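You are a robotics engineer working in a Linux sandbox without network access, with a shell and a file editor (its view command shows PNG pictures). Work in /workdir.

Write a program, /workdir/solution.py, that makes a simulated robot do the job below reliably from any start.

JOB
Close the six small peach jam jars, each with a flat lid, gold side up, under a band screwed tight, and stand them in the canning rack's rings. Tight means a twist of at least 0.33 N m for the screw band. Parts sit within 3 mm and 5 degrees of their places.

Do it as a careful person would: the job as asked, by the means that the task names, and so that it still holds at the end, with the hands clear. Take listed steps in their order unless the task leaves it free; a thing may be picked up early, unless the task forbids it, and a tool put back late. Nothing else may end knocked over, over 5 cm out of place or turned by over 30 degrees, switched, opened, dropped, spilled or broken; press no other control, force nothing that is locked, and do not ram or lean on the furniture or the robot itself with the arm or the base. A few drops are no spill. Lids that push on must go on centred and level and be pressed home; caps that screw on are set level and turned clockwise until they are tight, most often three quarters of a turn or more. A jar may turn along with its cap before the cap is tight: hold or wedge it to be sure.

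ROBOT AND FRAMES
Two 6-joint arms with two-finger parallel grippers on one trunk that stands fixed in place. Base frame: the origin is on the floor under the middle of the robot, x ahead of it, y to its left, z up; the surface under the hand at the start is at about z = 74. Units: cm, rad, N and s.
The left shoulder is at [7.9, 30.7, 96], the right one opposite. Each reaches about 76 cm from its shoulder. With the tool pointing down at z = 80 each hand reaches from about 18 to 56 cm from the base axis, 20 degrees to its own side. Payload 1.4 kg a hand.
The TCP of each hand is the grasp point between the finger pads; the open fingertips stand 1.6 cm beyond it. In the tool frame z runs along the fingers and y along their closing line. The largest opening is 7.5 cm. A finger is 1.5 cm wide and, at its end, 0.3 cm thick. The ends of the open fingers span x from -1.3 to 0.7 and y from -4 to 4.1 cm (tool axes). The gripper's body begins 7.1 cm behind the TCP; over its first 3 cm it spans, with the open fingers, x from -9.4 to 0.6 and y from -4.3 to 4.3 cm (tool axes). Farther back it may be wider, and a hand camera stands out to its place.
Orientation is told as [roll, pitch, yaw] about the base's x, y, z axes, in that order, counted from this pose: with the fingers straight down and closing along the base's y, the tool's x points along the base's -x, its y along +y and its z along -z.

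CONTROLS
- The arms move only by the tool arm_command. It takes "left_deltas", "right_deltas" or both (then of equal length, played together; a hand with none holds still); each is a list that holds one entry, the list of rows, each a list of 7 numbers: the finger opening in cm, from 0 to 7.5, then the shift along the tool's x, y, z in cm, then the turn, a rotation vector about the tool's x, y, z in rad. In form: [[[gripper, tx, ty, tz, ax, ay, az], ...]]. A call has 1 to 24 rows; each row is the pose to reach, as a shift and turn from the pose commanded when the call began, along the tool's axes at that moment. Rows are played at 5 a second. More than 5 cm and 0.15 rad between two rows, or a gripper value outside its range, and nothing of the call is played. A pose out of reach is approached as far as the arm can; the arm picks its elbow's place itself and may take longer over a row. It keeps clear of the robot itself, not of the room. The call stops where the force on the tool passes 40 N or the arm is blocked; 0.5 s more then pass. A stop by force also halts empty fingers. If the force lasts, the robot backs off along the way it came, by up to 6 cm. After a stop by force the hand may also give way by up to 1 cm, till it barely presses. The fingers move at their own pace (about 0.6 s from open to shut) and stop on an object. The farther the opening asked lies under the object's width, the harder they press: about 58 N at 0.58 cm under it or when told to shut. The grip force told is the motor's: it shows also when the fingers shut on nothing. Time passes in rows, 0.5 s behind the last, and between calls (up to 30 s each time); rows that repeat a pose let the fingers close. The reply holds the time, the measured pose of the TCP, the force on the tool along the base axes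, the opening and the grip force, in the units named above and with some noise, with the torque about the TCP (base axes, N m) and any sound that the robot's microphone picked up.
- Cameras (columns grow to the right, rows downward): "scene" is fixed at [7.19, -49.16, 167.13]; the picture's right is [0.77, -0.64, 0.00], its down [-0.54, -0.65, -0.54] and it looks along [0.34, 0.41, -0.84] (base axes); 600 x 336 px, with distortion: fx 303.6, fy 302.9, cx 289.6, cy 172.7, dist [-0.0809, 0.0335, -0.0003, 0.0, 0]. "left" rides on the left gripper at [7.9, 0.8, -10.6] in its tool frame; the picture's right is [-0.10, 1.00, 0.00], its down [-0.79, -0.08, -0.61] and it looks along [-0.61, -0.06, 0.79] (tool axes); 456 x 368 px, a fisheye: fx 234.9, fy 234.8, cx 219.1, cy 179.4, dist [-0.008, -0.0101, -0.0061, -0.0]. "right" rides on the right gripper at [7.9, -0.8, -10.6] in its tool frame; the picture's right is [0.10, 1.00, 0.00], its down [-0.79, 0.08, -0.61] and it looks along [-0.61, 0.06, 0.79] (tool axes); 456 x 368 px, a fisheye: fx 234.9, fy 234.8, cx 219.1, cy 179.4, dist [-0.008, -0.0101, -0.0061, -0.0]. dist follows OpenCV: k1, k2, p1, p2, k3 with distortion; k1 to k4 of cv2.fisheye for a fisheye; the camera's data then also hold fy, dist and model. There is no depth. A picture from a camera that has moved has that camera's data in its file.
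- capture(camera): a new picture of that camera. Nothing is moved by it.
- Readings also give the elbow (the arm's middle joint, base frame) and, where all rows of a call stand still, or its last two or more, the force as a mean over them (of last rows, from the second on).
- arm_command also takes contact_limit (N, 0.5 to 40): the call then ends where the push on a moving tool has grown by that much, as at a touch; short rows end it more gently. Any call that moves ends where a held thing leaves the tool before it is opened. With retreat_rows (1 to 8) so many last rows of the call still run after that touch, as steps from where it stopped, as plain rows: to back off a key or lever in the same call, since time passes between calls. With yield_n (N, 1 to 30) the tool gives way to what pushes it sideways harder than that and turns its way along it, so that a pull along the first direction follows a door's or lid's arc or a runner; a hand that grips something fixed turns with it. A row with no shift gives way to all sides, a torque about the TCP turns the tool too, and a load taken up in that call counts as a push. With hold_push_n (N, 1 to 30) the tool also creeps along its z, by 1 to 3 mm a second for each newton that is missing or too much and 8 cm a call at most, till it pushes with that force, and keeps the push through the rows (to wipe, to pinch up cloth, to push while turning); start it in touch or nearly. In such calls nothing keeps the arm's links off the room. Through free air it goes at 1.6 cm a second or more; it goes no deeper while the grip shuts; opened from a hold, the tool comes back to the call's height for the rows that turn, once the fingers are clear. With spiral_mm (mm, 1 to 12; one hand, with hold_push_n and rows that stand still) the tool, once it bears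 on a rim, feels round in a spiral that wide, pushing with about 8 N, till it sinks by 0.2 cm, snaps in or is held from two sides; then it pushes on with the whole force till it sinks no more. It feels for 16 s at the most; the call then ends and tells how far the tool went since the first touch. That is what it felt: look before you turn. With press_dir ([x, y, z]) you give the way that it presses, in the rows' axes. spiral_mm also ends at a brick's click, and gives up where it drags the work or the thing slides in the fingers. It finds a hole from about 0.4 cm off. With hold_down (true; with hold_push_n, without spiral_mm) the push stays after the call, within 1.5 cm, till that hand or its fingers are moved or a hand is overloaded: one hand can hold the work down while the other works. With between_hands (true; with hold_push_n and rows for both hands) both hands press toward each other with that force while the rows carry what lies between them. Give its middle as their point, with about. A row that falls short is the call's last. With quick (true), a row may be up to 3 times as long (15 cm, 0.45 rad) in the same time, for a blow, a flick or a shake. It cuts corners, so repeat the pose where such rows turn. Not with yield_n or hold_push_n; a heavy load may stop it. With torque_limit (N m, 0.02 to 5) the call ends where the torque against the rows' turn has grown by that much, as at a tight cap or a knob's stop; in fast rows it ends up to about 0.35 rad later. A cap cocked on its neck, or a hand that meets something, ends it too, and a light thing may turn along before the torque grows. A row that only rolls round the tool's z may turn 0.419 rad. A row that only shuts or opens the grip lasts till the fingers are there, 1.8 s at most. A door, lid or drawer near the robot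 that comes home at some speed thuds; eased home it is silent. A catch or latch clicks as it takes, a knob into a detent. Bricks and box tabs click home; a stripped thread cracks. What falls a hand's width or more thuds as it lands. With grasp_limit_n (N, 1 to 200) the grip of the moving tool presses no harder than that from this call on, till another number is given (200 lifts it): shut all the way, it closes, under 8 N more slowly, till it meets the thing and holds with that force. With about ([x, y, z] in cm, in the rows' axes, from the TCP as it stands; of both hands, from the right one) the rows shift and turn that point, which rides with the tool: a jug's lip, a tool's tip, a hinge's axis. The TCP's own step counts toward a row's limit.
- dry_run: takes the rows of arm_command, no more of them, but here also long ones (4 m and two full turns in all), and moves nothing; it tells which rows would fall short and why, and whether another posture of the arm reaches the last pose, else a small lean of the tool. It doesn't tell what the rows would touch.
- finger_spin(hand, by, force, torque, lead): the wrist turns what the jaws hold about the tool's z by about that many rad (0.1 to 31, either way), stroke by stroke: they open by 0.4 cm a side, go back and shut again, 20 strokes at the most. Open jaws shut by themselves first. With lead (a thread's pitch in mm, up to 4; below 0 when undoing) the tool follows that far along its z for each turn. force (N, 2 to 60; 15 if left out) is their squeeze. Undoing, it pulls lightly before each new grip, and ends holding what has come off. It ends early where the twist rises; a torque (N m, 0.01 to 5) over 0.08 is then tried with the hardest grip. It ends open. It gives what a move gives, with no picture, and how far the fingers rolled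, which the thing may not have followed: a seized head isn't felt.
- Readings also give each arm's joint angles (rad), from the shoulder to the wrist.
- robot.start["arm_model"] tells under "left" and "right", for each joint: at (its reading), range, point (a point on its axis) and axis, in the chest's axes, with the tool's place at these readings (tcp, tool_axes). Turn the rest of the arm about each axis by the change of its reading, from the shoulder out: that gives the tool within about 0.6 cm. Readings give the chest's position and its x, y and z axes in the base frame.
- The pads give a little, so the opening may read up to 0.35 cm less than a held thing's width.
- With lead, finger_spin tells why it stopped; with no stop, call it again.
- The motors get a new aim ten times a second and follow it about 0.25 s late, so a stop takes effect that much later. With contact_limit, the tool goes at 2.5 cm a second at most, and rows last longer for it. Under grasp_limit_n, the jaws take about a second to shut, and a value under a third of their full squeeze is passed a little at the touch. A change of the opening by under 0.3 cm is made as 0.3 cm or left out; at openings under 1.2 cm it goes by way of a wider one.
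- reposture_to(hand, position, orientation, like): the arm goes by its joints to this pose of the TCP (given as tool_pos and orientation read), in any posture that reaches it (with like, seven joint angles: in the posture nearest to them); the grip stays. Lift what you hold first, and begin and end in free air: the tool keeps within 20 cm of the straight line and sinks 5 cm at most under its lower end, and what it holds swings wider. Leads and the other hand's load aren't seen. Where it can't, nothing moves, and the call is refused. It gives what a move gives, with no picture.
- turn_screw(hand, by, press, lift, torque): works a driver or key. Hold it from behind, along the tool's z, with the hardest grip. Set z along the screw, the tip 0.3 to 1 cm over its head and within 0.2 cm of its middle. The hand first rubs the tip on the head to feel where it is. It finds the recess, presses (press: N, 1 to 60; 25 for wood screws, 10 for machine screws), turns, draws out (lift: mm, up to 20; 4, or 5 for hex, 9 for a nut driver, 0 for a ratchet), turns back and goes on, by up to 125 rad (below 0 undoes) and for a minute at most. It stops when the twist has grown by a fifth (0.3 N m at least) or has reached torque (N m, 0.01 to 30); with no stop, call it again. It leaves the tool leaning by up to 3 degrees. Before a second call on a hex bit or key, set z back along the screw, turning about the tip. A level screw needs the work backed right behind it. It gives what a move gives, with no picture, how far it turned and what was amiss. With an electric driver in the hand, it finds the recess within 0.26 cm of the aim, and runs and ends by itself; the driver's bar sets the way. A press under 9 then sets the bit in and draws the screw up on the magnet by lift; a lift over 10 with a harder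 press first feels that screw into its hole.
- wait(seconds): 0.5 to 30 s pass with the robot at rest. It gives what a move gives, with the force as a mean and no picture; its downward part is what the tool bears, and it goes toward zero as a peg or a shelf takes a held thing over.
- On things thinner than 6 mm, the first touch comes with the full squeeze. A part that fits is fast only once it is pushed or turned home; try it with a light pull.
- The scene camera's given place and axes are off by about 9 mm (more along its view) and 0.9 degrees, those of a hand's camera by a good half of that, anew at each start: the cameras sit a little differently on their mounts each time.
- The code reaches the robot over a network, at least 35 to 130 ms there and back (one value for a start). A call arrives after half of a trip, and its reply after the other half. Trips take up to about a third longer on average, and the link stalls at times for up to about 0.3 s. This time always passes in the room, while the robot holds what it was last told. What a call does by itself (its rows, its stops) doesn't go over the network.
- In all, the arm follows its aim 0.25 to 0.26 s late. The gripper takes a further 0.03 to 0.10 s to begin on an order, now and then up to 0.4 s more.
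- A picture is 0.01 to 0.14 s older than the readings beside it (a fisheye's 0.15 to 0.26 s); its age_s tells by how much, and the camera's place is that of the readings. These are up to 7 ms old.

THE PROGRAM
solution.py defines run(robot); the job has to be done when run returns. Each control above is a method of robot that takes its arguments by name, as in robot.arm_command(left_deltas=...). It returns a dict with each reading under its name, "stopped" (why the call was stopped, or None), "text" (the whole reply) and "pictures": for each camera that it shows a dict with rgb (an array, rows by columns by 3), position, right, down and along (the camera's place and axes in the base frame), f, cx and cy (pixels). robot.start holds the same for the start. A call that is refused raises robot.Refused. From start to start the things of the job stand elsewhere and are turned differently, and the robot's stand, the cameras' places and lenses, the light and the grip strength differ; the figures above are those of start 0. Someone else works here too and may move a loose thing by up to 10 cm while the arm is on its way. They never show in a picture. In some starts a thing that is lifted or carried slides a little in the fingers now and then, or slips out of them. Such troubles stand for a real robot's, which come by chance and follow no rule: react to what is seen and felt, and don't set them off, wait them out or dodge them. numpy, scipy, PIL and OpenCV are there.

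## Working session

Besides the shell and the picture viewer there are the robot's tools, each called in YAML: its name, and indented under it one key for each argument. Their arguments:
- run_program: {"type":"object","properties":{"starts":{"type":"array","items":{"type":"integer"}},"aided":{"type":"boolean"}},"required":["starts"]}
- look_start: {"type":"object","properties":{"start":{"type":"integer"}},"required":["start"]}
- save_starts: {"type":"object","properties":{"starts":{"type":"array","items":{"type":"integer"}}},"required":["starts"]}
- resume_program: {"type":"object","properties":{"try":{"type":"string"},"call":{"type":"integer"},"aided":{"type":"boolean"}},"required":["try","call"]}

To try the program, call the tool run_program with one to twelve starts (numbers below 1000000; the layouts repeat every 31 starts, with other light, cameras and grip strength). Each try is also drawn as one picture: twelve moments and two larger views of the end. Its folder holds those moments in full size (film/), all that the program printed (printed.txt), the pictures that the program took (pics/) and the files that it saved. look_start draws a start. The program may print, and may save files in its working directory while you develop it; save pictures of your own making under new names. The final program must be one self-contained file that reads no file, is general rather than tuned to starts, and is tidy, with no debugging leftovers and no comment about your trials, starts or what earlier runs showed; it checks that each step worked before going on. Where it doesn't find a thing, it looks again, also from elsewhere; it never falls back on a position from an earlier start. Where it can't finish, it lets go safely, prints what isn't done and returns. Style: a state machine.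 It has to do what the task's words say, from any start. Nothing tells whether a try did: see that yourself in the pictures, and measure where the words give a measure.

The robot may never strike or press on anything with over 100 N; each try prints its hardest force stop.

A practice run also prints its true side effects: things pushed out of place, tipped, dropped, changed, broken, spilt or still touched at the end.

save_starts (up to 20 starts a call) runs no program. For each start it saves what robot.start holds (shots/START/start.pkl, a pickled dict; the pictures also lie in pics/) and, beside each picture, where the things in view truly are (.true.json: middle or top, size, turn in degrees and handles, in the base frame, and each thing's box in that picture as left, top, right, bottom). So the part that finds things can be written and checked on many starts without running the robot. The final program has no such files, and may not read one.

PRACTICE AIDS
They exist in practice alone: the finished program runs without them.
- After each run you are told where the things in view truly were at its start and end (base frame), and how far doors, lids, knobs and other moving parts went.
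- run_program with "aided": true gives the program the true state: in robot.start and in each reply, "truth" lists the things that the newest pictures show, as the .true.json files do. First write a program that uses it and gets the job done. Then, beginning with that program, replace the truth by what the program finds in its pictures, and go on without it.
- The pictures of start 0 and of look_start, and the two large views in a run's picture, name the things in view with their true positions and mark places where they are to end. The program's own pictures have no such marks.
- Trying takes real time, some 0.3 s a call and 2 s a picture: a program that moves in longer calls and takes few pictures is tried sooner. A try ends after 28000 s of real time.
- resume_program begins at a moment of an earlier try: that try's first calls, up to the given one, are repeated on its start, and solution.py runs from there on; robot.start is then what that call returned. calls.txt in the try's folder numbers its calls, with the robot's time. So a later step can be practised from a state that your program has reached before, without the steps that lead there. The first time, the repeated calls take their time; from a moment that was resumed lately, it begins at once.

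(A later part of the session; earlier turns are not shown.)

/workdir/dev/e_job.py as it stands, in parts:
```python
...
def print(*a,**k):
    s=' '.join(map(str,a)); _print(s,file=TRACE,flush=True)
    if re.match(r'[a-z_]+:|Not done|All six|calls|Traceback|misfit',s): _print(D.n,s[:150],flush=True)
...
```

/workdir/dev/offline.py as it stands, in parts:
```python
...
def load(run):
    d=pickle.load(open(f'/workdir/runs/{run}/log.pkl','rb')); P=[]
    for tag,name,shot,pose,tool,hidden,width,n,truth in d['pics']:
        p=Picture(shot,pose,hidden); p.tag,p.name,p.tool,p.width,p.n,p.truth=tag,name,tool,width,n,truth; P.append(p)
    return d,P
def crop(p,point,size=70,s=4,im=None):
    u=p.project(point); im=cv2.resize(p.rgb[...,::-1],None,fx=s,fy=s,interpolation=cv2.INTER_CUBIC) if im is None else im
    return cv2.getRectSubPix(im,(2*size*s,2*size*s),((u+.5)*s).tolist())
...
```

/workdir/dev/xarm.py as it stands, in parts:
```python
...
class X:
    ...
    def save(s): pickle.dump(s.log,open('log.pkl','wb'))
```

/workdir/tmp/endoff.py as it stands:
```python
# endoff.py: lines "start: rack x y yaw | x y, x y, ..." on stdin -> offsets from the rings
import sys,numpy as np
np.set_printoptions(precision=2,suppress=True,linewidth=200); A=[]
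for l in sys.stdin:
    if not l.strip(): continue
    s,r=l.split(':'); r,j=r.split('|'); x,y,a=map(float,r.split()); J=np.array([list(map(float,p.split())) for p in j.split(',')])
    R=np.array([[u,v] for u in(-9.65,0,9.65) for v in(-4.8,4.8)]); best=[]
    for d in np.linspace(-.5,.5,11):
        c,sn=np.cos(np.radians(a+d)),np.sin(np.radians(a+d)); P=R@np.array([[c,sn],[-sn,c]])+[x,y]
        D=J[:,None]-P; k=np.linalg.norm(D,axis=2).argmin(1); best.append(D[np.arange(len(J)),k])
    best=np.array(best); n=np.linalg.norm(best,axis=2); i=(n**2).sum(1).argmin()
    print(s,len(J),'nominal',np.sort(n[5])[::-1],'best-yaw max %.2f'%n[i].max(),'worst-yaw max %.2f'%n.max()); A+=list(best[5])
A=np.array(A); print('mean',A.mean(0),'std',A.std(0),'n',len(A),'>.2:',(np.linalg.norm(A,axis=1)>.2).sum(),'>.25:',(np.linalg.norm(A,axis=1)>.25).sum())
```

run_program:
  starts: [20,21,22,23,24,25,26,27,28,29,30,94]

```text
start 20: the program ran to its end; ended at 2334 s after 1213 calls; force stops 0; side effects: none; picture: runs/060_start20/film.png
truly, at the start (base frame, cm): canning rack middle [41.1, 15.8, 75.6], turned -88.0 degrees; small peach jam jar middle [29.1, 57.4, 78.9], turned 90.0 degrees; flat jam lid middle [38.3, -9.5, 76.0], turned -167.0 degrees; small peach jam jar middle [38.7, 40.4, 78.9], turned -151.0 degrees; flat jam lid middle [40.6, -19.2, 76.0], turned -167.0 degrees; small peach jam jar middle [22.4, 27.3, 78.9], turned -12.0 degrees; flat jam lid middle [42.9, -28.9, 76.0], turned -167.0 degrees; small peach jam jar middle [46.6, 55.1, 78.9], turned -36.0 degrees; flat jam lid middle [48.0, -7.2, 76.0], turned -167.0 degrees; small peach jam jar middle [59.1, 49.7, 78.9], turned -27.0 degrees; flat jam lid middle [50.3, -16.9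, 76.0], turned -167.0 degrees; small peach jam jar middle [53.9, 37.3, 78.9], turned -5.0 degrees; flat jam lid middle [52.6, -26.6, 76.0], turned -167.0 degrees; screw band middle [23.2, 4.8, 74.8], turned -105.0 degrees; screw band middle [29.2, 68.0, 74.8], turned 158.0 degrees; screw band middle [27.4, -14.8, 74.8], turned -173.0 degrees
truly, at the end (base frame, cm): canning rack middle [41.1, 15.8, 75.6], turned -88.0 degrees; small peach jam jar middle [35.9, 25.3, 79.4], turned -73.0 degrees; flat jam lid middle [46.4, 6.4, 84.3], turned -161.0 degrees; small peach jam jar middle [36.4, 15.6, 79.4], turned 160.0 degrees; flat jam lid middle [36.8, 6.1, 84.3], turned 121.0 degrees; flat jam lid middle [35.9, 25.3, 84.3], turned 163.0 degrees; small peach jam jar middle [46.4, 6.4, 79.4], turned -80.0 degrees; screw band middle [46.4, 6.4, 83.9], turned -122.0 degrees; screw band middle [35.9, 25.3, 83.9], turned 25.0 degrees; screw band middle [36.8, 6.1, 83.9], turned 138.0 degrees
All six jars are closed tight and stand in the rack.

start 21: the program ran to its end; ended at 2161 s after 1166 calls; force stops 0; side effects: none; picture: runs/060_start21/film.png
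truly, at the start (base frame, cm): canning rack middle [49.5, 4.8, 75.6], turned 83.0 degrees; small peach jam jar middle [39.8, 50.2, 78.9], turned 119.0 degrees; flat jam lid middle [37.3, -23.2, 76.0], turned -170.0 degrees; small peach jam jar middle [27.1, 21.0, 78.9], turned 169.0 degrees; flat jam lid middle [38.9, -33.0, 76.0], turned -170.0 degrees; small peach jam jar middle [43.0, 33.3, 78.9], turned 179.0 degrees; flat jam lid middle [40.6, -42.9, 76.0], turned -170.0 degrees; small peach jam jar middle [51.5, 59.5, 78.9], turned -107.0 degrees; flat jam lid middle [47.1, -21.5, 76.0], turned -170.0 degrees; small peach jam jar middle [71.0, 34.0, 78.9], turned 69.0 degrees; flat jam lid middle [48.8, -31.4, 76.0], turned -170.0 degrees; small peach jam jar middle [53.4, 34.5, 78.9], turned 50.0 degrees; flat jam lid middle [50.5, -41.2, 76.0], turned -170.0 degrees; screw band middle [26.7, -15.6, 74.8], turned -123.0 degrees; screw band middle [28.9, 0.5, 74.8], turned 173.0 degrees; screw band middle [24.6, -29.4, 74.8], turned 154.0 degrees
truly, at the end (base frame, cm): canning rack middle [49.5, 4.8, 75.6], turned 83.0 degrees; flat jam lid middle [55.6, 14.0, 84.3], turned 163.0 degrees; small peach jam jar middle [55.5, 13.9, 79.4], turned 83.0 degrees; flat jam lid middle [54.3, 4.2, 84.3], turned 159.0 degrees; small peach jam jar middle [54.2, 4.2, 79.4], turned 45.0 degrees; flat jam lid middle [53.1, -5.4, 84.3], turned 145.0 degrees; flat jam lid middle [44.6, 5.3, 84.3], turned 162.0 degrees; small peach jam jar middle [53.1, -5.4, 79.4], turned -116.0 degrees; flat jam lid middle [43.5, -4.2, 84.3], turned 131.0 degrees; screw band middle [53.1, -5.4, 83.9], turned 131.0 degrees; screw band middle [55.5, 13.9, 83.9], turned -177.0 degrees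; screw band middle [44.6, 5.3, 83.9], turned -1.0 degrees; screw band middle [54.2, 4.2, 83.9], turned 121.0 degrees; screw band middle [43.5, -4.2, 83.9], turned 20.0 degrees; lid board middle [43.9, -32.2, 74.9], turned -80.0 degrees
All six jars are closed tight and stand in the rack.

start 22: the program ran to its end; ended at 2250 s after 1201 calls; force stops 0; side effects: none; picture: runs/060_start22/film.png
truly, at the start (base frame, cm): canning rack middle [53.5, 5.0, 75.6], turned -90.0 degrees; small peach jam jar middle [46.0, 56.0, 78.9], turned 78.0 degrees; flat jam lid middle [55.4, -18.7, 76.0], turned 167.0 degrees; small peach jam jar middle [47.7, 36.5, 78.9], turned -171.0 degrees; flat jam lid middle [53.1, -28.5, 76.0], turned 167.0 degrees; small peach jam jar middle [48.8, 26.8, 78.9], turned 168.0 degrees; flat jam lid middle [50.9, -38.2, 76.0], turned 167.0 degrees; small peach jam jar middle [57.8, 53.1, 78.9], turned -89.0 degrees; flat jam lid middle [65.1, -21.0, 76.0], turned 167.0 degrees; small peach jam jar middle [63.2, 38.0, 78.9], turned -45.0 degrees; flat jam lid middle [62.9, -30.7, 76.0], turned 167.0 degrees; small peach jam jar middle [64.8, 26.8, 78.9], turned -74.0 degrees; flat jam lid middle [60.6, -40.5, 76.0], turned 167.0 degrees; screw band middle [36.9, -21.0, 74.8], turned 52.0 degrees; screw band middle [36.8, 14.9, 74.8], turned -115.0 degrees; screw band middle [34.8, 4.0, 74.8], turned 103.0 degrees
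truly, at the end (base frame, cm): canning rack middle [53.5, 5.0, 75.6], turned -90.0 degrees; small peach jam jar middle [48.7, 4.9, 79.4], turned -95.0 degrees; flat jam lid middle [58.3, -4.7, 84.3], turned 76.0 degrees; small peach jam jar middle [58.2, 5.0, 79.4], turned 62.0 degrees; flat jam lid middle [58.2, 5.0, 84.3], turned 137.0 degrees; small peach jam jar middle [58.3, 14.6, 79.4], turned 53.0 degrees; flat jam lid middle [58.3, 14.6, 84.3], turned 152.0 degrees; small peach jam jar middle [48.6, -4.8, 79.4], turned 90.0 degrees; flat jam lid middle [48.6, -4.8, 84.3], turned 91.0 degrees; small peach jam jar middle [48.7, 14.6, 79.4], turned -169.0 degrees; flat jam lid middle [48.6, 4.9, 84.3], turned 118.0 degrees; small peach jam jar middle [58.3, -4.7, 79.4], turned 124.0 degrees; flat jam lid middle [48.7, 14.6, 84.3], turned 150.0 degrees; screw band middle [58.3, 14.6, 83.9], turned 116.0 degrees; screw band middle [48.7, 14.6, 83.9], turned -105.0 degrees; screw band middle [58.3, -4.7, 83.9], turned 76.0 degrees
All six jars are closed tight and stand in the rack.

start 23: the program ran to its end; ended at 2398 s after 1271 calls; force stops 1, the hardest at 40 N; side effects: none; picture: runs/060_start23/film.png
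truly, at the start (base frame, cm): canning rack middle [44.8, 14.2, 75.6], turned -92.0 degrees; small peach jam jar middle [37.7, 52.3, 78.9], turned 42.0 degrees; flat jam lid middle [42.3, -7.2, 76.0], turned 177.0 degrees; small peach jam jar middle [49.9, 62.5, 78.9], turned -3.0 degrees; flat jam lid middle [41.9, -17.2, 76.0], turned 177.0 degrees; small peach jam jar middle [32.6, 40.9, 78.9], turned 171.0 degrees; flat jam lid middle [41.5, -27.2, 76.0], turned 177.0 degrees; small peach jam jar middle [57.2, 49.4, 78.9], turned -28.0 degrees; flat jam lid middle [52.3, -7.7, 76.0], turned 177.0 degrees; small peach jam jar middle [40.2, 69.5, 78.9], turned -88.0 degrees; flat jam lid middle [51.9, -17.7, 76.0], turned 177.0 degrees; small peach jam jar middle [44.0, 40.6, 78.9], turned 154.0 degrees; flat jam lid middle [51.4, -27.7, 76.0], turned 177.0 degrees; screw band middle [27.8, 5.6, 74.8], turned -122.0 degrees; screw band middle [28.0, 17.9, 74.8], turned 26.0 degrees; screw band middle [22.4, -11.6, 74.8], turned 98.0 degrees
truly, at the end (base frame, cm): canning rack middle [44.7, 14.3, 75.6], turned -92.0 degrees; small peach jam jar middle [40.0, 14.4, 79.4], turned -169.0 degrees; flat jam lid middle [49.5, 14.1, 84.3], turned 114.0 degrees; small peach jam jar middle [49.8, 23.9, 79.4], turned 34.0 degrees; flat jam lid middle [49.8, 23.9, 84.3], turned 146.0 degrees; small peach jam jar middle [40.2, 24.0, 79.4], turned -167.0 degrees; flat jam lid middle [39.8, 4.7, 84.3], turned 124.0 degrees; small peach jam jar middle [39.8, 4.7, 79.4], turned 83.0 degrees; flat jam lid middle [40.0, 14.4, 84.3], turned 140.0 degrees; small peach jam jar middle [49.5, 14.1, 79.4], turned 6.0 degrees; flat jam lid middle [40.2, 24.0, 84.3], turned 159.0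 degrees; screw band middle [49.5, 14.1, 83.9], turned -123.0 degrees; screw band middle [40.2, 24.0, 83.9], turned 120.0 degrees; screw band middle [40.0, 14.4, 83.9], turned -51.0 degrees; screw band middle [49.8, 23.9, 83.9], turned -101.0 degrees; screw band middle [39.8, 4.7, 83.9], turned 143.0 degrees
stand_in_rack: stopped in row 7 (left hand): the force on the tool passed its limit at 40 N (the readings are from after the stop); the commanded pose is now the measured one
All six jars are closed tight and stand in the rack.

start 24: the program ran to its end; ended at 2232 s after 1189 calls; force stops 0; side effects: none; picture: runs/060_start24/film.png
truly, at the start (base frame, cm): canning rack middle [49.2, 10.6, 75.6], turned -90.0 degrees; small peach jam jar middle [39.2, 62.8, 78.9], turned -22.0 degrees; flat jam lid middle [46.4, -14.5, 76.0], turned -171.0 degrees; small peach jam jar middle [43.4, 42.7, 78.9], turned 180.0 degrees; flat jam lid middle [48.0, -24.4, 76.0], turned -171.0 degrees; small peach jam jar middle [42.4, 33.1, 78.9], turned -140.0 degrees; flat jam lid middle [49.7, -34.3, 76.0], turned -171.0 degrees; small peach jam jar middle [47.1, 52.8, 78.9], turned 74.0 degrees; flat jam lid middle [56.3, -12.9, 76.0], turned -171.0 degrees; small peach jam jar middle [62.0, 34.8, 78.9], turned -179.0 degrees; flat jam lid middle [57.9, -22.8, 76.0], turned -171.0 degrees; small peach jam jar middle [59.3, 47.6, 78.9], turned 36.0 degrees; flat jam lid middle [59.5, -32.6, 76.0], turned -171.0 degrees; screw band middle [35.4, -12.0, 74.8], turned 23.0 degrees; screw band middle [30.9, 46.8, 74.8], turned -5.0 degrees; screw band middle [32.0, 1.3, 74.8], turned 70.0 degrees
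truly, at the end (base frame, cm): canning rack middle [49.2, 10.6, 75.6], turned -90.0 degrees; flat jam lid middle [54.1, 10.6, 84.3], turned -155.0 degrees; small peach jam jar middle [54.1, 10.6, 79.4], turned 101.0 degrees; flat jam lid middle [54.0, 20.4, 84.3], turned -138.0 degrees; small peach jam jar middle [54.0, 20.4, 79.4], turned 159.0 degrees; flat jam lid middle [53.9, 1.0, 84.3], turned 136.0 degrees; flat jam lid middle [44.4, 10.7, 84.3], turned 130.0 degrees; small peach jam jar middle [54.0, 1.0, 79.4], turned 28.0 degrees; flat jam lid middle [44.2, 20.2, 84.3], turned 154.0 degrees; screw band middle [54.1, 10.6, 83.9], turned 92.0 degrees; screw band middle [44.4, 10.6, 83.9], turned -13.0 degrees; screw band middle [54.0, 1.0, 83.9], turned 72.0 degrees; screw band middle [44.2, 20.2, 83.9], turned -101.0 degrees; screw band middle [54.0, 20.4, 83.9], turned -4.0 degrees
put_band: the band has moved
All six jars are closed tight and stand in the rack.

start 25: the program ran to its end; ended at 2270 s after 1230 calls; force stops 0; side effects: none; picture: runs/060_start25/film.png
truly, at the start (base frame, cm): canning rack middle [49.5, 10.6, 75.6], turned -77.0 degrees; small peach jam jar middle [42.2, 44.3, 78.9], turned 82.0 degrees; flat jam lid middle [47.7, -14.4, 76.0], turned -177.0 degrees; small peach jam jar middle [41.3, 33.4, 78.9], turned -87.0 degrees; flat jam lid middle [48.2, -24.4, 76.0], turned -177.0 degrees; small peach jam jar middle [31.2, 12.5, 78.9], turned -168.0 degrees; flat jam lid middle [48.7, -34.4, 76.0], turned -177.0 degrees; small peach jam jar middle [61.9, 56.9, 78.9], turned 0.0 degrees; flat jam lid middle [57.7, -13.9, 76.0], turned -177.0 degrees; small peach jam jar middle [39.7, 64.2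, 78.9], turned -3.0 degrees; flat jam lid middle [58.2, -23.9, 76.0], turned -177.0 degrees; small peach jam jar middle [55.1, 45.5, 78.9], turned -109.0 degrees; flat jam lid middle [58.7, -33.9, 76.0], turned -177.0 degrees; screw band middle [32.1, -14.6, 74.8], turned -66.0 degrees; screw band middle [26.7, 23.6, 74.8], turned 138.0 degrees; screw band middle [25.8, -0.2, 74.8], turned 136.0 degrees
truly, at the end (base frame, cm): canning rack middle [49.5, 10.6, 75.6], turned -77.0 degrees; small peach jam jar middle [54.2, 11.6, 79.4], turned -65.0 degrees; small peach jam jar middle [52.1, 21.2, 79.4], turned 148.0 degrees; flat jam lid middle [56.4, 2.2, 84.3], turned 167.0 degrees; small peach jam jar middle [44.9, 9.5, 79.4], turned 180.0 degrees; flat jam lid middle [42.6, 18.9, 84.3], turned 145.0 degrees; small peach jam jar middle [42.7, 18.9, 79.4], turned 108.0 degrees; screw band middle [52.1, 21.2, 83.9], turned -43.0 degrees; screw band middle [42.7, 18.9, 83.9], turned 136.0 degrees; screw band middle [44.9, 9.5, 83.9], turned 170.0 degrees; screw band middle [56.4, 2.2, 83.9], turned 122.0 degrees
All six jars are closed tight and stand in the rack.

start 26: the program ran to its end; ended at 2328 s after 1288 calls; force stops 0; side effects: none; picture: runs/060_start26/film.png
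truly, at the start (base frame, cm): canning rack middle [42.2, 15.3, 75.6], turned -93.0 degrees; small peach jam jar middle [48.7, 37.7, 78.9], turned -6.0 degrees; flat jam lid middle [41.9, -6.4, 76.0], turned 178.0 degrees; small peach jam jar middle [36.0, 45.4, 78.9], turned -44.0 degrees; flat jam lid middle [41.5, -16.4, 76.0], turned 178.0 degrees; small peach jam jar middle [23.6, 24.5, 78.9], turned -39.0 degrees; flat jam lid middle [41.1, -26.4, 76.0], turned 178.0 degrees; small peach jam jar middle [30.6, 64.4, 78.9], turned 168.0 degrees; flat jam lid middle [51.9, -6.8, 76.0], turned 178.0 degrees; small peach jam jar middle [58.2, 49.3, 78.9], turned -135.0 degrees; flat jam lid middle [51.5, -16.8, 76.0], turned 178.0 degrees; small peach jam jar middle [54.0, 62.7, 78.9], turned 109.0 degrees; flat jam lid middle [51.0, -26.8, 76.0], turned 178.0 degrees; screw band middle [21.2, -5.1, 74.8], turned 66.0 degrees; screw band middle [22.2, 10.7, 74.8], turned 114.0 degrees; screw band middle [30.5, -33.5, 74.8], turned -27.0 degrees
truly, at the end (base frame, cm): canning rack middle [42.1, 15.3, 75.6], turned -93.0 degrees; small peach jam jar middle [47.1, 15.0, 79.4], turned -144.0 degrees; flat jam lid middle [46.5, 5.4, 84.3], turned 104.0 degrees; small peach jam jar middle [46.4, 5.4, 79.4], turned 156.0 degrees; flat jam lid middle [47.0, 15.0, 84.3], turned 133.0 degrees; flat jam lid middle [47.6, 24.7, 84.3], turned 156.0 degrees; flat jam lid middle [36.9, 5.8, 84.3], turned 104.0 degrees; small peach jam jar middle [37.9, 25.2, 79.4], turned 91.0 degrees; flat jam lid middle [37.3, 15.6, 84.3], turned 143.0 degrees; small peach jam jar middle [36.9, 5.9, 79.4], turned -65.0 degrees; screw band middle [47.1, 15.0, 83.9], turned -178.0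 degrees; screw band middle [47.5, 24.7, 83.9], turned 70.0 degrees; screw band middle [37.3, 15.6, 83.9], turned -179.0 degrees; screw band middle [46.4, 5.4, 83.9], turned -147.0 degrees; screw band middle [36.9, 5.9, 83.9], turned 24.0 degrees
All six jars are closed tight and stand in the rack.

start 27: the program ran to its end; ended at 2170 s after 1135 calls; force stops 0; side effects: none; picture: runs/060_start27/film.png
truly, at the start (base frame, cm): canning rack middle [43.2, 15.0, 75.6], turned -87.0 degrees; small peach jam jar middle [60.3, 54.3, 78.9], turned 129.0 degrees; flat jam lid middle [45.1, -9.4, 76.0], turned 174.0 degrees; small peach jam jar middle [49.2, 50.8, 78.9], turned 151.0 degrees; flat jam lid middle [44.2, -19.3, 76.0], turned 174.0 degrees; small peach jam jar middle [25.9, 12.9, 78.9], turned 112.0 degrees; flat jam lid middle [43.2, -29.3, 76.0], turned 174.0 degrees; small peach jam jar middle [44.6, 68.8, 78.9], turned 165.0 degrees; flat jam lid middle [55.1, -10.4, 76.0], turned 174.0 degrees; small peach jam jar middle [26.8, 23.3, 78.9], turned -176.0 degrees; flat jam lid middle [54.1, -20.3, 76.0], turned 174.0 degrees; small peach jam jar middle [43.4, 39.1, 78.9], turned 63.0 degrees; flat jam lid middle [53.1, -30.3, 76.0], turned 174.0 degrees; screw band middle [26.6, -5.7, 74.8], turned 11.0 degrees; screw band middle [27.8, 37.3, 74.8], turned 179.0 degrees; screw band middle [26.4, -24.1, 74.8], turned -148.0 degrees
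truly, at the end (base frame, cm): canning rack middle [43.2, 15.0, 75.6], turned -87.0 degrees; small peach jam jar middle [38.6, 14.7, 79.4], turned -23.0 degrees; flat jam lid middle [48.7, 5.7, 84.3], turned 113.0 degrees; small peach jam jar middle [37.8, 24.5, 79.4], turned 13.0 degrees; flat jam lid middle [48.2, 15.4, 84.3], turned 121.0 degrees; small peach jam jar middle [47.5, 24.9, 79.4], turned 26.0 degrees; flat jam lid middle [47.5, 24.9, 84.3], turned 155.0 degrees; small peach jam jar middle [39.1, 5.1, 79.4], turned -24.0 degrees; flat jam lid middle [39.0, 5.2, 84.3], turned 106.0 degrees; small peach jam jar middle [48.2, 15.4, 79.4], turned 125.0 degrees; flat jam lid middle [38.6, 14.7, 84.3], turned 135.0 degrees; small peach jam jar middle [48.7, 5.7, 79.4], turned -75.0 degrees; flat jam lid middle [37.9, 24.5, 84.3], turned 151.0 degrees; screw band middle [48.7, 5.7, 83.9], turned 33.0 degrees; screw band middle [37.8, 24.5, 83.9], turned -166.0 degrees; screw band middle [47.5, 24.9, 83.9], turned 7.0 degrees
All six jars are closed tight and stand in the rack.

start 28: the program ran to its end; ended at 2421 s after 1348 calls; force stops 0; side effects: none; picture: runs/060_start28/film.png
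truly, at the start (base frame, cm): canning rack middle [42.5, -0.8, 75.6], turned -93.0 degrees; small peach jam jar middle [48.7, 41.8, 78.9], turned -178.0 degrees; flat jam lid middle [47.8, -23.6, 76.0], turned 172.0 degrees; small peach jam jar middle [44.8, 25.2, 78.9], turned -164.0 degrees; flat jam lid middle [46.5, -33.5, 76.0], turned 172.0 degrees; small peach jam jar middle [26.7, 21.8, 78.9], turned -103.0 degrees; flat jam lid middle [45.1, -43.4, 76.0], turned 172.0 degrees; small peach jam jar middle [54.5, 26.6, 78.9], turned 170.0 degrees; flat jam lid middle [57.7, -24.9, 76.0], turned 172.0 degrees; small peach jam jar middle [65.1, 32.1, 78.9], turned -133.0 degrees; flat jam lid middle [56.4, -34.8, 76.0], turned 172.0 degrees; small peach jam jar middle [58.0, 8.0, 78.9], turned 79.0 degrees; flat jam lid middle [55.1, -44.7, 76.0], turned 172.0 degrees; screw band middle [26.1, -2.9, 74.8], turned -82.0 degrees; screw band middle [26.3, 11.0, 74.8], turned 85.0 degrees; screw band middle [31.6, -27.5, 74.8], turned -177.0 degrees
truly, at the end (base frame, cm): canning rack middle [42.5, -0.8, 75.6], turned -93.0 degrees; small peach jam jar middle [37.8, -0.5, 79.4], turned 50.0 degrees; flat jam lid middle [46.9, -10.9, 84.3], turned 138.0 degrees; flat jam lid middle [47.9, 8.6, 84.3], turned 152.0 degrees; small peach jam jar middle [47.9, 8.7, 79.4], turned 147.0 degrees; flat jam lid middle [47.3, -1.1, 84.3], turned 172.0 degrees; small peach jam jar middle [38.2, 9.1, 79.4], turned 105.0 degrees; flat jam lid middle [38.1, 9.1, 84.3], turned -136.0 degrees; small peach jam jar middle [47.4, -1.1, 79.4], turned 71.0 degrees; flat jam lid middle [37.8, -0.5, 84.3], turned -168.0 degrees; screw band middle [38.2, 9.1, 83.9], turned -19.0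 degrees; screw band middle [46.9, -10.8, 83.9], turned 102.0 degrees; screw band middle [47.4, -1.1, 83.9], turned -98.0 degrees; screw band middle [37.8, -0.5, 83.9], turned -79.0 degrees; screw band middle [47.9, 8.7, 83.9], turned -52.0 degrees; lid board middle [51.4, -34.2, 74.9], turned -98.0 degrees
shift: the open jar has moved
All six jars are closed tight and stand in the rack.

start 29: the program ran to its end; ended at 2162 s after 1134 calls; force stops 0; side effects: none; picture: runs/060_start29/film.png
truly, at the start (base frame, cm): canning rack middle [49.5, 19.9, 75.6], turned -87.0 degrees; small peach jam jar middle [56.5, 67.8, 78.9], turned 157.0 degrees; flat jam lid middle [50.9, -5.0, 76.0], turned 155.0 degrees; small peach jam jar middle [33.0, 37.1, 78.9], turned 134.0 degrees; flat jam lid middle [46.7, -14.1, 76.0], turned 155.0 degrees; small peach jam jar middle [33.7, 15.2, 78.9], turned 94.0 degrees; flat jam lid middle [42.6, -23.2, 76.0], turned 155.0 degrees; small peach jam jar middle [63.2, 56.0, 78.9], turned 178.0 degrees; flat jam lid middle [60.0, -9.2, 76.0], turned 155.0 degrees; small peach jam jar middle [41.5, 54.1, 78.9], turned 42.0 degrees; flat jam lid middle [55.8, -18.3, 76.0], turned 155.0 degrees; small peach jam jar middle [62.3, 42.3, 78.9], turned 88.0 degrees; flat jam lid middle [51.7, -27.4, 76.0], turned 155.0 degrees; screw band middle [31.1, 3.9, 74.8], turned 38.0 degrees; screw band middle [31.1, 26.0, 74.8], turned -11.0 degrees; screw band middle [31.5, -10.6, 74.8], turned -112.0 degrees
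truly, at the end (base frame, cm): canning rack middle [49.5, 19.9, 75.6], turned -87.0 degrees; small peach jam jar middle [45.3, 10.1, 79.4], turned -13.0 degrees; small peach jam jar middle [54.3, 20.2, 79.4], turned 2.0 degrees; flat jam lid middle [54.3, 20.3, 84.3], turned 101.0 degrees; small peach jam jar middle [53.9, 29.9, 79.4], turned 19.0 degrees; flat jam lid middle [53.9, 29.8, 84.3], turned 125.0 degrees; flat jam lid middle [45.4, 10.0, 84.3], turned 96.0 degrees; small peach jam jar middle [54.8, 10.6, 79.4], turned -114.0 degrees; small peach jam jar middle [44.1, 29.4, 79.4], turned -24.0 degrees; flat jam lid middle [54.8, 10.6, 84.3], turned 124.0 degrees; screw band middle [54.8, 10.6, 83.9], turned 55.0 degrees; screw band middle [44.1, 29.4, 83.9], turned -11.0 degrees; screw band middle [54.3, 20.2, 83.9], turned -77.0 degrees; screw band middle [53.9, 29.9, 83.9], turned -96.0 degrees; screw band middle [45.3, 10.1, 83.9], turned 102.0 degrees
All six jars are closed tight and stand in the rack.

start 30: the program ran to its end; ended at 2257 s after 1215 calls; force stops 0; side effects: none; picture: runs/060_start30/film.png
truly, at the start (base frame, cm): canning rack middle [41.0, 6.5, 75.6], turned 19.0 degrees; small peach jam jar middle [35.4, 53.6, 78.9], turned 175.0 degrees; flat jam lid middle [41.9, -21.4, 76.0], turned -170.0 degrees; small peach jam jar middle [38.4, 28.4, 78.9], turned -90.0 degrees; flat jam lid middle [43.7, -31.3, 76.0], turned -170.0 degrees; small peach jam jar middle [68.1, 37.4, 78.9], turned 121.0 degrees; flat jam lid middle [45.4, -41.1, 76.0], turned -170.0 degrees; small peach jam jar middle [57.1, 43.2, 78.9], turned -85.0 degrees; flat jam lid middle [51.8, -19.7, 76.0], turned -170.0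 degrees; small peach jam jar middle [57.9, 27.9, 78.9], turned -177.0 degrees; flat jam lid middle [53.5, -29.5, 76.0], turned -170.0 degrees; small peach jam jar middle [48.0, 31.1, 78.9], turned 155.0 degrees; flat jam lid middle [55.3, -39.4, 76.0], turned -170.0 degrees; screw band middle [28.9, -21.0, 74.8], turned -101.0 degrees; screw band middle [26.0, 27.5, 74.8], turned -171.0 degrees; screw band middle [29.3, -32.0, 74.8], turned 1.0 degrees
truly, at the end (base frame, cm): canning rack middle [41.0, 6.5, 75.6], turned 19.0 degrees; small peach jam jar middle [39.4, 11.0, 79.4], turned -2.0 degrees; flat jam lid middle [51.8, 5.2, 84.3], turned 150.0 degrees; small peach jam jar middle [51.8, 5.2, 79.4], turned 164.0 degrees; flat jam lid middle [48.4, 14.2, 84.3], turned -171.0 degrees; small peach jam jar middle [33.4, -1.3, 79.4], turned -23.0 degrees; flat jam lid middle [42.7, 1.8, 84.3], turned 167.0 degrees; small peach jam jar middle [30.3, 7.8, 79.4], turned 131.0 degrees; flat jam lid middle [39.4, 11.1, 84.3], turned 131.0 degrees; small peach jam jar middle [42.7, 1.8, 79.4], turned 56.0 degrees; flat jam lid middle [30.3, 7.8, 84.3], turned 150.0 degrees; small peach jam jar middle [48.5, 14.2, 79.4], turned 68.0 degrees; flat jam lid middle [33.5, -1.3, 84.3], turned 140.0 degrees; screw band middle [48.5, 14.2, 83.9], turned 11.0 degrees; screw band middle [39.4, 11.0, 83.9], turned -114.0 degrees; screw band middle [51.8, 5.2, 83.9], turned 83.0 degrees
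All six jars are closed tight and stand in the rack.

start 94: the program ran to its end; ended at 2629 s after 1441 calls; force stops 0; side effects: none; picture: runs/060_start94/film.png
truly, at the start (base frame, cm): canning rack middle [55.3, 13.9, 75.6], turned -92.0 degrees; small peach jam jar middle [48.9, 67.7, 78.9], turned -177.0 degrees; flat jam lid middle [49.9, -12.9, 76.0], turned -157.0 degrees; small peach jam jar middle [56.4, 49.6, 78.9], turned 75.0 degrees; flat jam lid middle [53.9, -22.1, 76.0], turned -157.0 degrees; small peach jam jar middle [35.6, 18.1, 78.9], turned -60.0 degrees; flat jam lid middle [57.8, -31.3, 76.0], turned -157.0 degrees; small peach jam jar middle [63.6, 64.4, 78.9], turned 80.0 degrees; flat jam lid middle [59.1, -8.9, 76.0], turned -157.0 degrees; small peach jam jar middle [62.0, 37.5, 78.9], turned -158.0 degrees; flat jam lid middle [63.1, -18.1, 76.0], turned -157.0 degrees; small peach jam jar middle [52.2, 37.4, 78.9], turned -3.0 degrees; flat jam lid middle [67.0, -27.3, 76.0], turned -157.0 degrees; screw band middle [35.5, -8.3, 74.8], turned 175.0 degrees; screw band middle [35.9, 33.7, 74.8], turned -51.0 degrees; screw band middle [38.0, 2.0, 74.8], turned 16.0 degrees
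truly, at the end (base frame, cm): canning rack middle [55.3, 13.9, 75.6], turned -92.0 degrees; flat jam lid middle [60.5, 23.5, 84.3], turned 153.0 degrees; small peach jam jar middle [50.8, 23.7, 79.4], turned -56.0 degrees; flat jam lid middle [60.2, 13.8, 84.3], turned 153.0 degrees; small peach jam jar middle [60.5, 23.4, 79.4], turned -142.0 degrees; flat jam lid middle [59.8, 4.2, 84.3], turned 159.0 degrees; small peach jam jar middle [59.8, 4.2, 79.4], turned 63.0 degrees; flat jam lid middle [50.6, 14.0, 84.3], turned 148.0 degrees; small peach jam jar middle [60.2, 13.8, 79.4], turned -128.0 degrees; screw band middle [60.2, 13.8, 83.9], turned -158.0 degrees; screw band middle [59.8, 4.2, 83.9], turned 34.0 degrees; screw band middle [50.6, 14.0, 83.9], turned -35.0 degrees; screw band middle [60.5, 23.4, 83.9], turned 171.0 degrees; screw band middle [50.2, 4.4, 83.9], turned 160.0 degrees
shift: stopped in row 15 (left hand): the held thing left the tool; the commanded pose is now the measured one
shift: stopped in row 8 (left hand): the held thing left the tool; the commanded pose is now the measured one
All six jars are closed tight and stand in the rack.
```

```bash
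cd /workdir && md5sum solution.py bak/solution_060.py; python tmp/endoff.py <<'E'
20: 41.1 15.8 -88 | 35.9 25.3, 36.4 15.6, 46.4 6.4, 36.8 6.1
21: 49.5 4.8 83 | 55.5 13.9, 54.2 4.2, 53.1 -5.4, 44.6 5.3, 43.5 -4.2
22: 53.5 5.0 -90 | 48.7 4.9, 58.2 5.0, 58.3 14.6, 48.6 -4.8, 48.7 14.6, 58.3 -4.7
23: 44.7 14.3 -92 | 40.0 14.4, 49.8 23.9, 40.2 24.0, 39.8 4.7, 49.5 14.1
24: 49.2 10.6 -90 | 54.1 10.6, 54.0 20.4, 54.0 1.0, 44.4 10.6, 44.2 20.2
25: 49.5 10.6 -77 | 54.2 11.6, 52.1 21.2, 44.9 9.5, 42.7 18.9, 56.4 2.2
26: 42.1 15.3 -93 | 47.1 15.0, 46.4 5.4, 37.9 25.2, 36.9 5.9, 47.5 24.7, 37.3 15.6
27: 43.2 15.0 -87 | 38.6 14.7, 37.8 24.5, 47.5 24.9, 39.1 5.1, 48.2 15.4, 48.7 5.7
28: 42.5 -0.8 -93 | 37.8 -0.5, 47.9 8.7, 38.2 9.1, 47.4 -1.1, 46.9 -10.8
29: 49.5 19.9 -87 | 45.3 10.1, 54.3 20.2, 53.9 29.9, 54.8 10.6, 44.1 29.4
30: 41.0 6.5 19 | 39.4 11.0, 51.8 5.2, 33.4 -1.3, 30.3 7.8, 42.7 1.8, 48.5 14.2
94: 55.3 13.9 -92 | 50.8 23.7, 60.5 23.4, 59.8 4.2, 60.2 13.8, 50.6 14.0, 50.2 4.4
E
ls runs/060_start20 runs/060_start20/film | head -30
```

```text
9175be94b156f04130152aadd604f368  solution.py
9175be94b156f04130152aadd604f368  bak/solution_060.py
20 4 nominal [0.2  0.18 0.1  0.07] best-yaw max 0.17 worst-yaw max 0.28
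21 5 nominal [0.16 0.12 0.07 0.06 0.04] best-yaw max 0.16 worst-yaw max 0.19
22 6 nominal [0.18 0.1  0.1  0.05 0.05 0.05] best-yaw max 0.18 worst-yaw max 0.21
23 5 nominal [0.26 0.13 0.12 0.12 0.03] best-yaw max 0.17 worst-yaw max 0.36
24 5 nominal [0.21 0.15 0.1  0.05 0.  ] best-yaw max 0.14 worst-yaw max 0.30
25 5 nominal [0.15 0.09 0.08 0.08 0.05] best-yaw max 0.14 worst-yaw max 0.21
26 6 nominal [0.21 0.1  0.1  0.09 0.05 0.02] best-yaw max 0.21 worst-yaw max 0.22
27 6 nominal [0.25 0.22 0.2  0.19 0.15 0.02] best-yaw max 0.23 worst-yaw max 0.31
28 5 nominal [0.16 0.15 0.12 0.11 0.02] best-yaw max 0.16 worst-yaw max 0.21
29 5 nominal [0.16 0.15 0.12 0.09 0.05] best-yaw max 0.17 worst-yaw max 0.21
30 6 nominal [0.21 0.15 0.13 0.1  0.06 0.05] best-yaw max 0.20 worst-yaw max 0.23
94 6 nominal [0.12 0.12 0.12 0.07 0.04 0.04] best-yaw max 0.11 worst-yaw max 0.20
mean [0.04 0.  ] std [0.09 0.08] n 64 >.2: 6 >.25: 2
runs/060_start20:
calls.txt
film
film.png
pics
printed.txt
solution.py

runs/060_start20/film:
00_0s.png
01_52s.png
02_106s.png
03_230s.png
04_364s.png
05_560s.png
06_773s.png
07_954s.png
08_1176s.png
09_1605s.png
10_1975s.png
11_2334s.png
```

```bash
cd /workdir && python - <<'E'
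from PIL import Image, ImageDraw
import glob
S=[20,21,22,23,24,25,26,27,28,29,30,94]
im=Image.open(sorted(glob.glob('runs/060_start20/film/*.png'))[-1]); print(im.size)
W,H=im.size; box=(int(W*.28),int(H*.08),int(W*.78),int(H*.85)); w,h=440,int(440*(box[3]-box[1])/(box[2]-box[0]))
M=Image.new('RGB',(4*w,3*h))
for i,s in enumerate(S):
    t=Image.open(sorted(glob.glob(f'runs/060_start{s}/film/*.png'))[-1]).convert('RGB').crop(box).resize((w,h),Image.LANCZOS); ImageDraw.Draw(t).text((4,4),str(s),fill='yellow'); M.paste(t,(i%4*w,i//4*h))
M.save('tmp/end060.png'); print(M.size)
E
```

```text
(640, 400)
(1760, 1269)
```

View /workdir/tmp/end060.png

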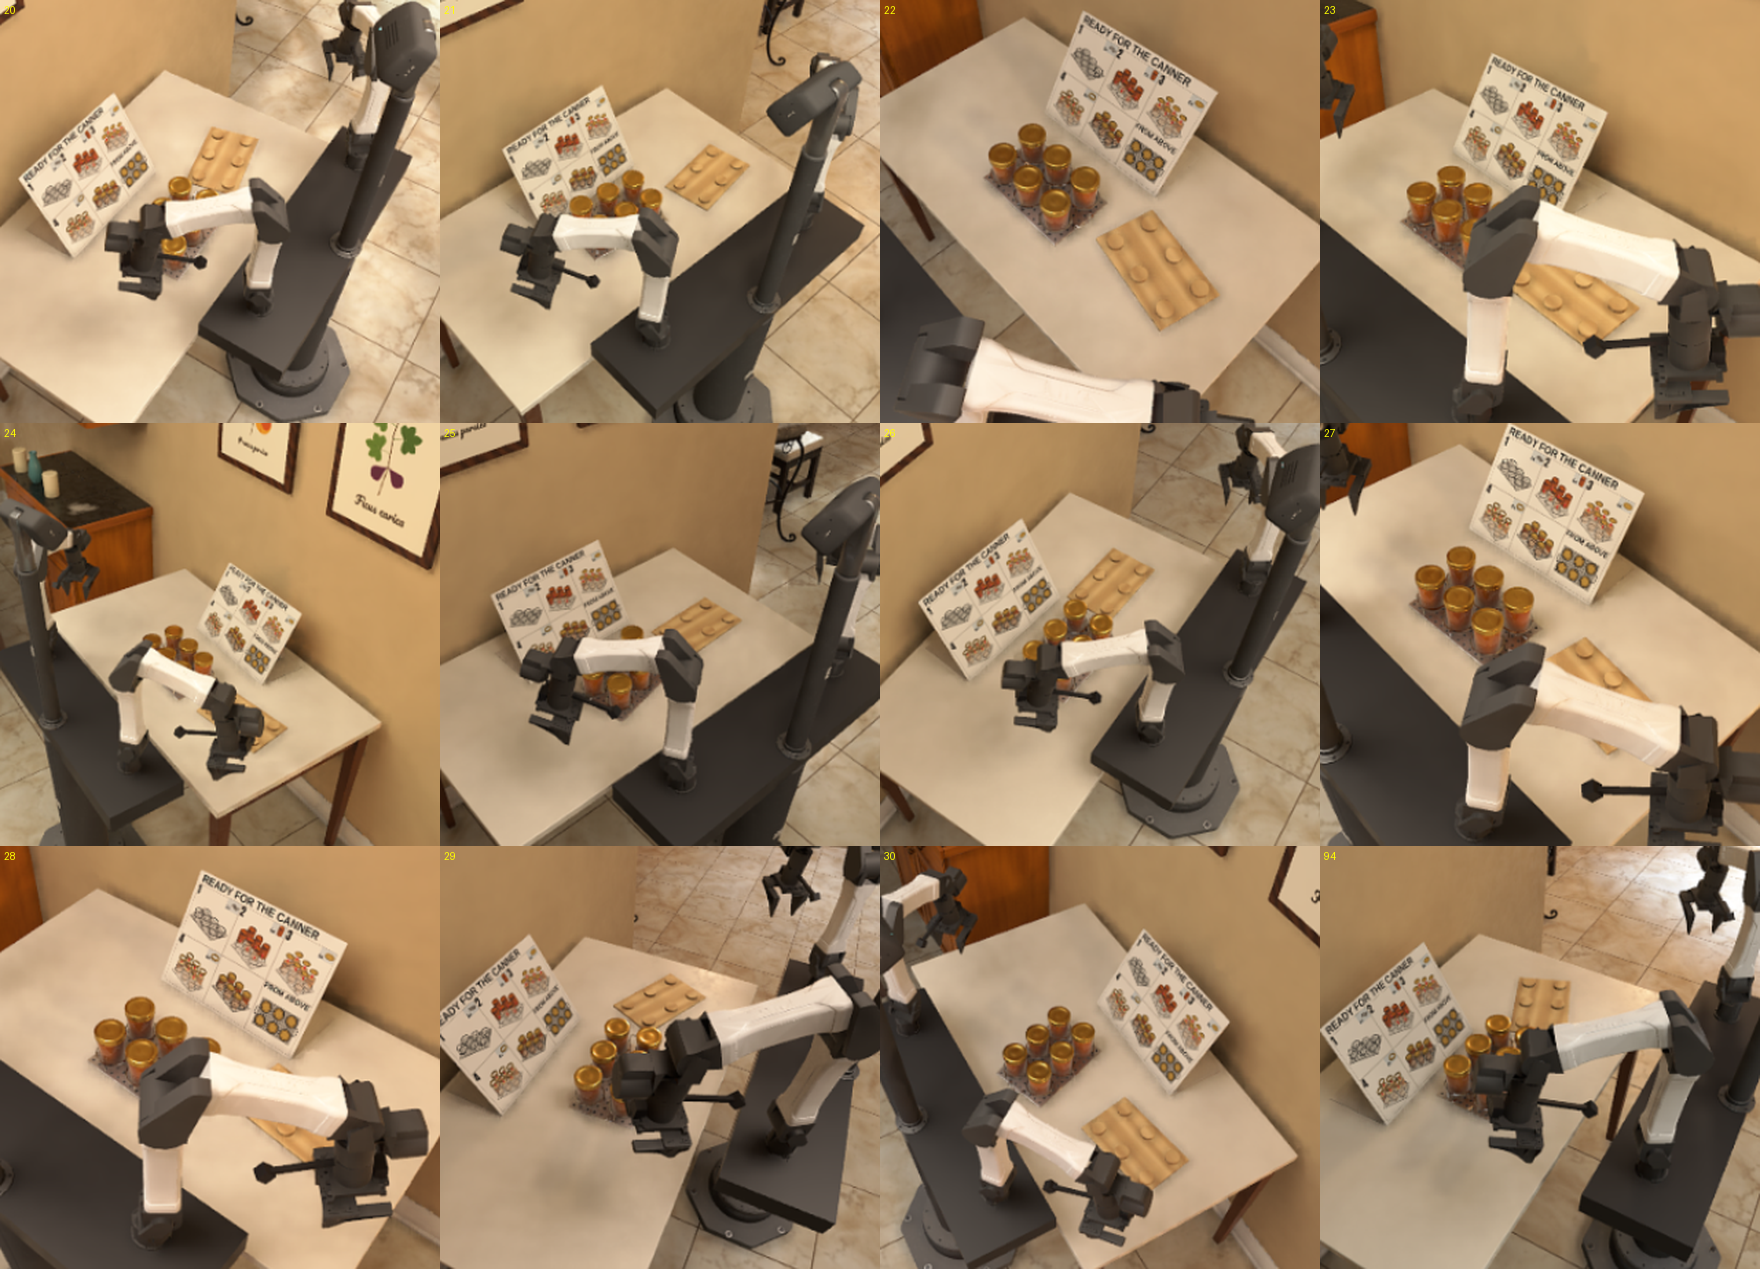

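```bash
cd /workdir && ls runs/060_start20/pics | tail -4; tail -3 runs/060_start20/calls.txt | cut -c1-200; python - <<'E'
from PIL import Image, ImageDraw
import glob, json, numpy as np
R={20:(41.1,15.8),21:(49.5,4.8),22:(53.5,5.0),23:(44.7,14.3),24:(49.2,10.6),25:(49.5,10.6),26:(42.1,15.3),27:(43.2,15.0),28:(42.5,-0.8),29:(49.5,19.9),30:(41.0,6.5),94:(55.3,13.9)}
M=Image.new('RGB',(4*456,3*260))
for i,(s,r) in enumerate(R.items()):
    F=sorted(glob.glob(f'runs/060_start{s}/pics/*.png'),key=lambda f:int(f.split('/')[-1].split('_')[0]))[-16:]
    def cost(f):
        j=json.load(open(f[:-4]+'.json')); d=np.r_[r,80]-j['position']; u,v,w=(d@np.array(j[k]) for k in('right','down','along'))
        return np.hypot(np.arctan2(u,w),1.5*(np.arctan2(v,w)+0.33))
    f=min(F,key=cost); t=Image.open(f).convert('RGB').crop((0,0,456,260)); ImageDraw.Draw(t).text((4,4),f'{s} {f.split("/")[-1]}',fill='yellow'); M.paste(t,(i%4*456,i//4*260))
M.save('tmp/end060b.png')
E
```

```text
992_right.json
992_right.png
994_right.json
994_right.png
1211 2330.2 s arm_command
1212 2330.8 s capture
1213 2334.0 s arm_command
```

View /workdir/tmp/end060b.png

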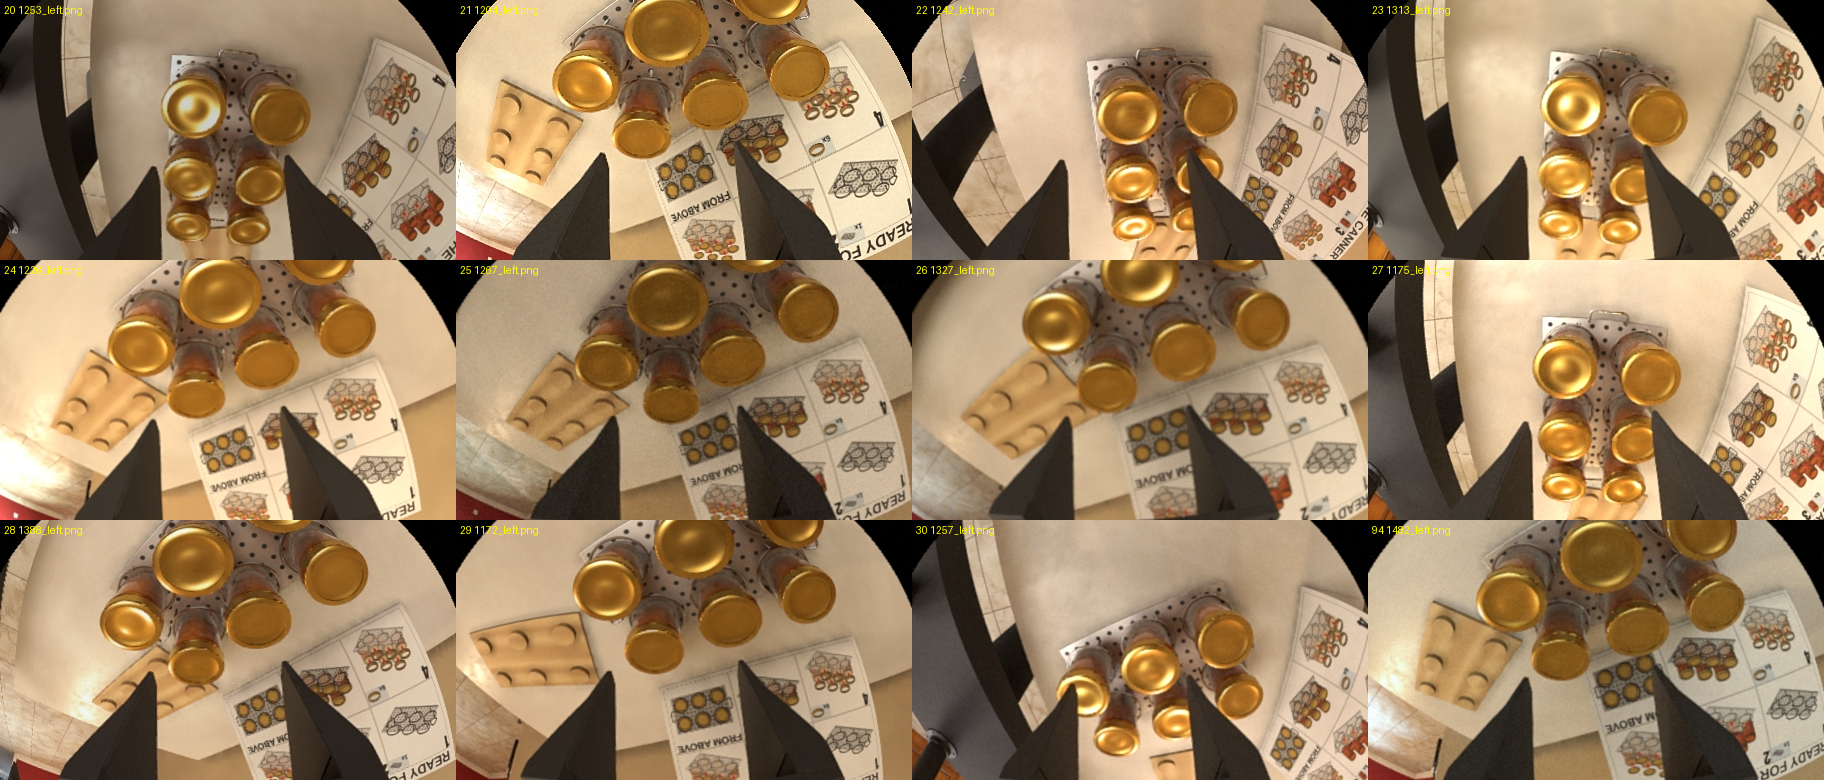

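```bash
cd /workdir && cat runs/060_start23/printed.txt; grep -v "arm_command$\|capture$" runs/060_start23/calls.txt | head; grep -v "arm_command$\|capture$" runs/060_start94/calls.txt | head -5; python - <<'E'
import glob,json,numpy as np
for s in (23,94):
    F=sorted(glob.glob(f'runs/060_start{s}/pics/*.json'),key=lambda f:int(f.split('/')[-1].split('_')[0]))
    L=[(int(f.split('/')[-1].split('_')[0]),f.split('_')[-1][0],json.load(open(f))) for f in F]
    print(s,len(L),list(L[5][2]))
    hi=[n for n,h,j in L if j['position'][2]>106]
    runs=np.split(hi,np.flatnonzero(np.diff(hi)>9)+1); print([(int(r[0]),int(r[-1]),len(r)) for r in runs if len(r)>5])
E
```

```text
stand_in_rack: stopped in row 7 (left hand): the force on the tool passed its limit at 40 N (the readings are from after the stop); the commanded pose is now the measured one
All six jars are closed tight and stand in the rack.
23 206 ['position', 'right', 'down', 'along', 'f', 'cx', 'cy', 'fy', 'dist', 'model', 'age_s']
[(57, 108, 20), (896, 931, 18), (1303, 1342, 19)]
94 245 ['position', 'right', 'down', 'along', 'f', 'cx', 'cy', 'fy', 'dist', 'model', 'age_s']
[(57, 93, 11), (322, 347, 9), (359, 401, 14), (1214, 1237, 9), (1475, 1501, 10)]
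```

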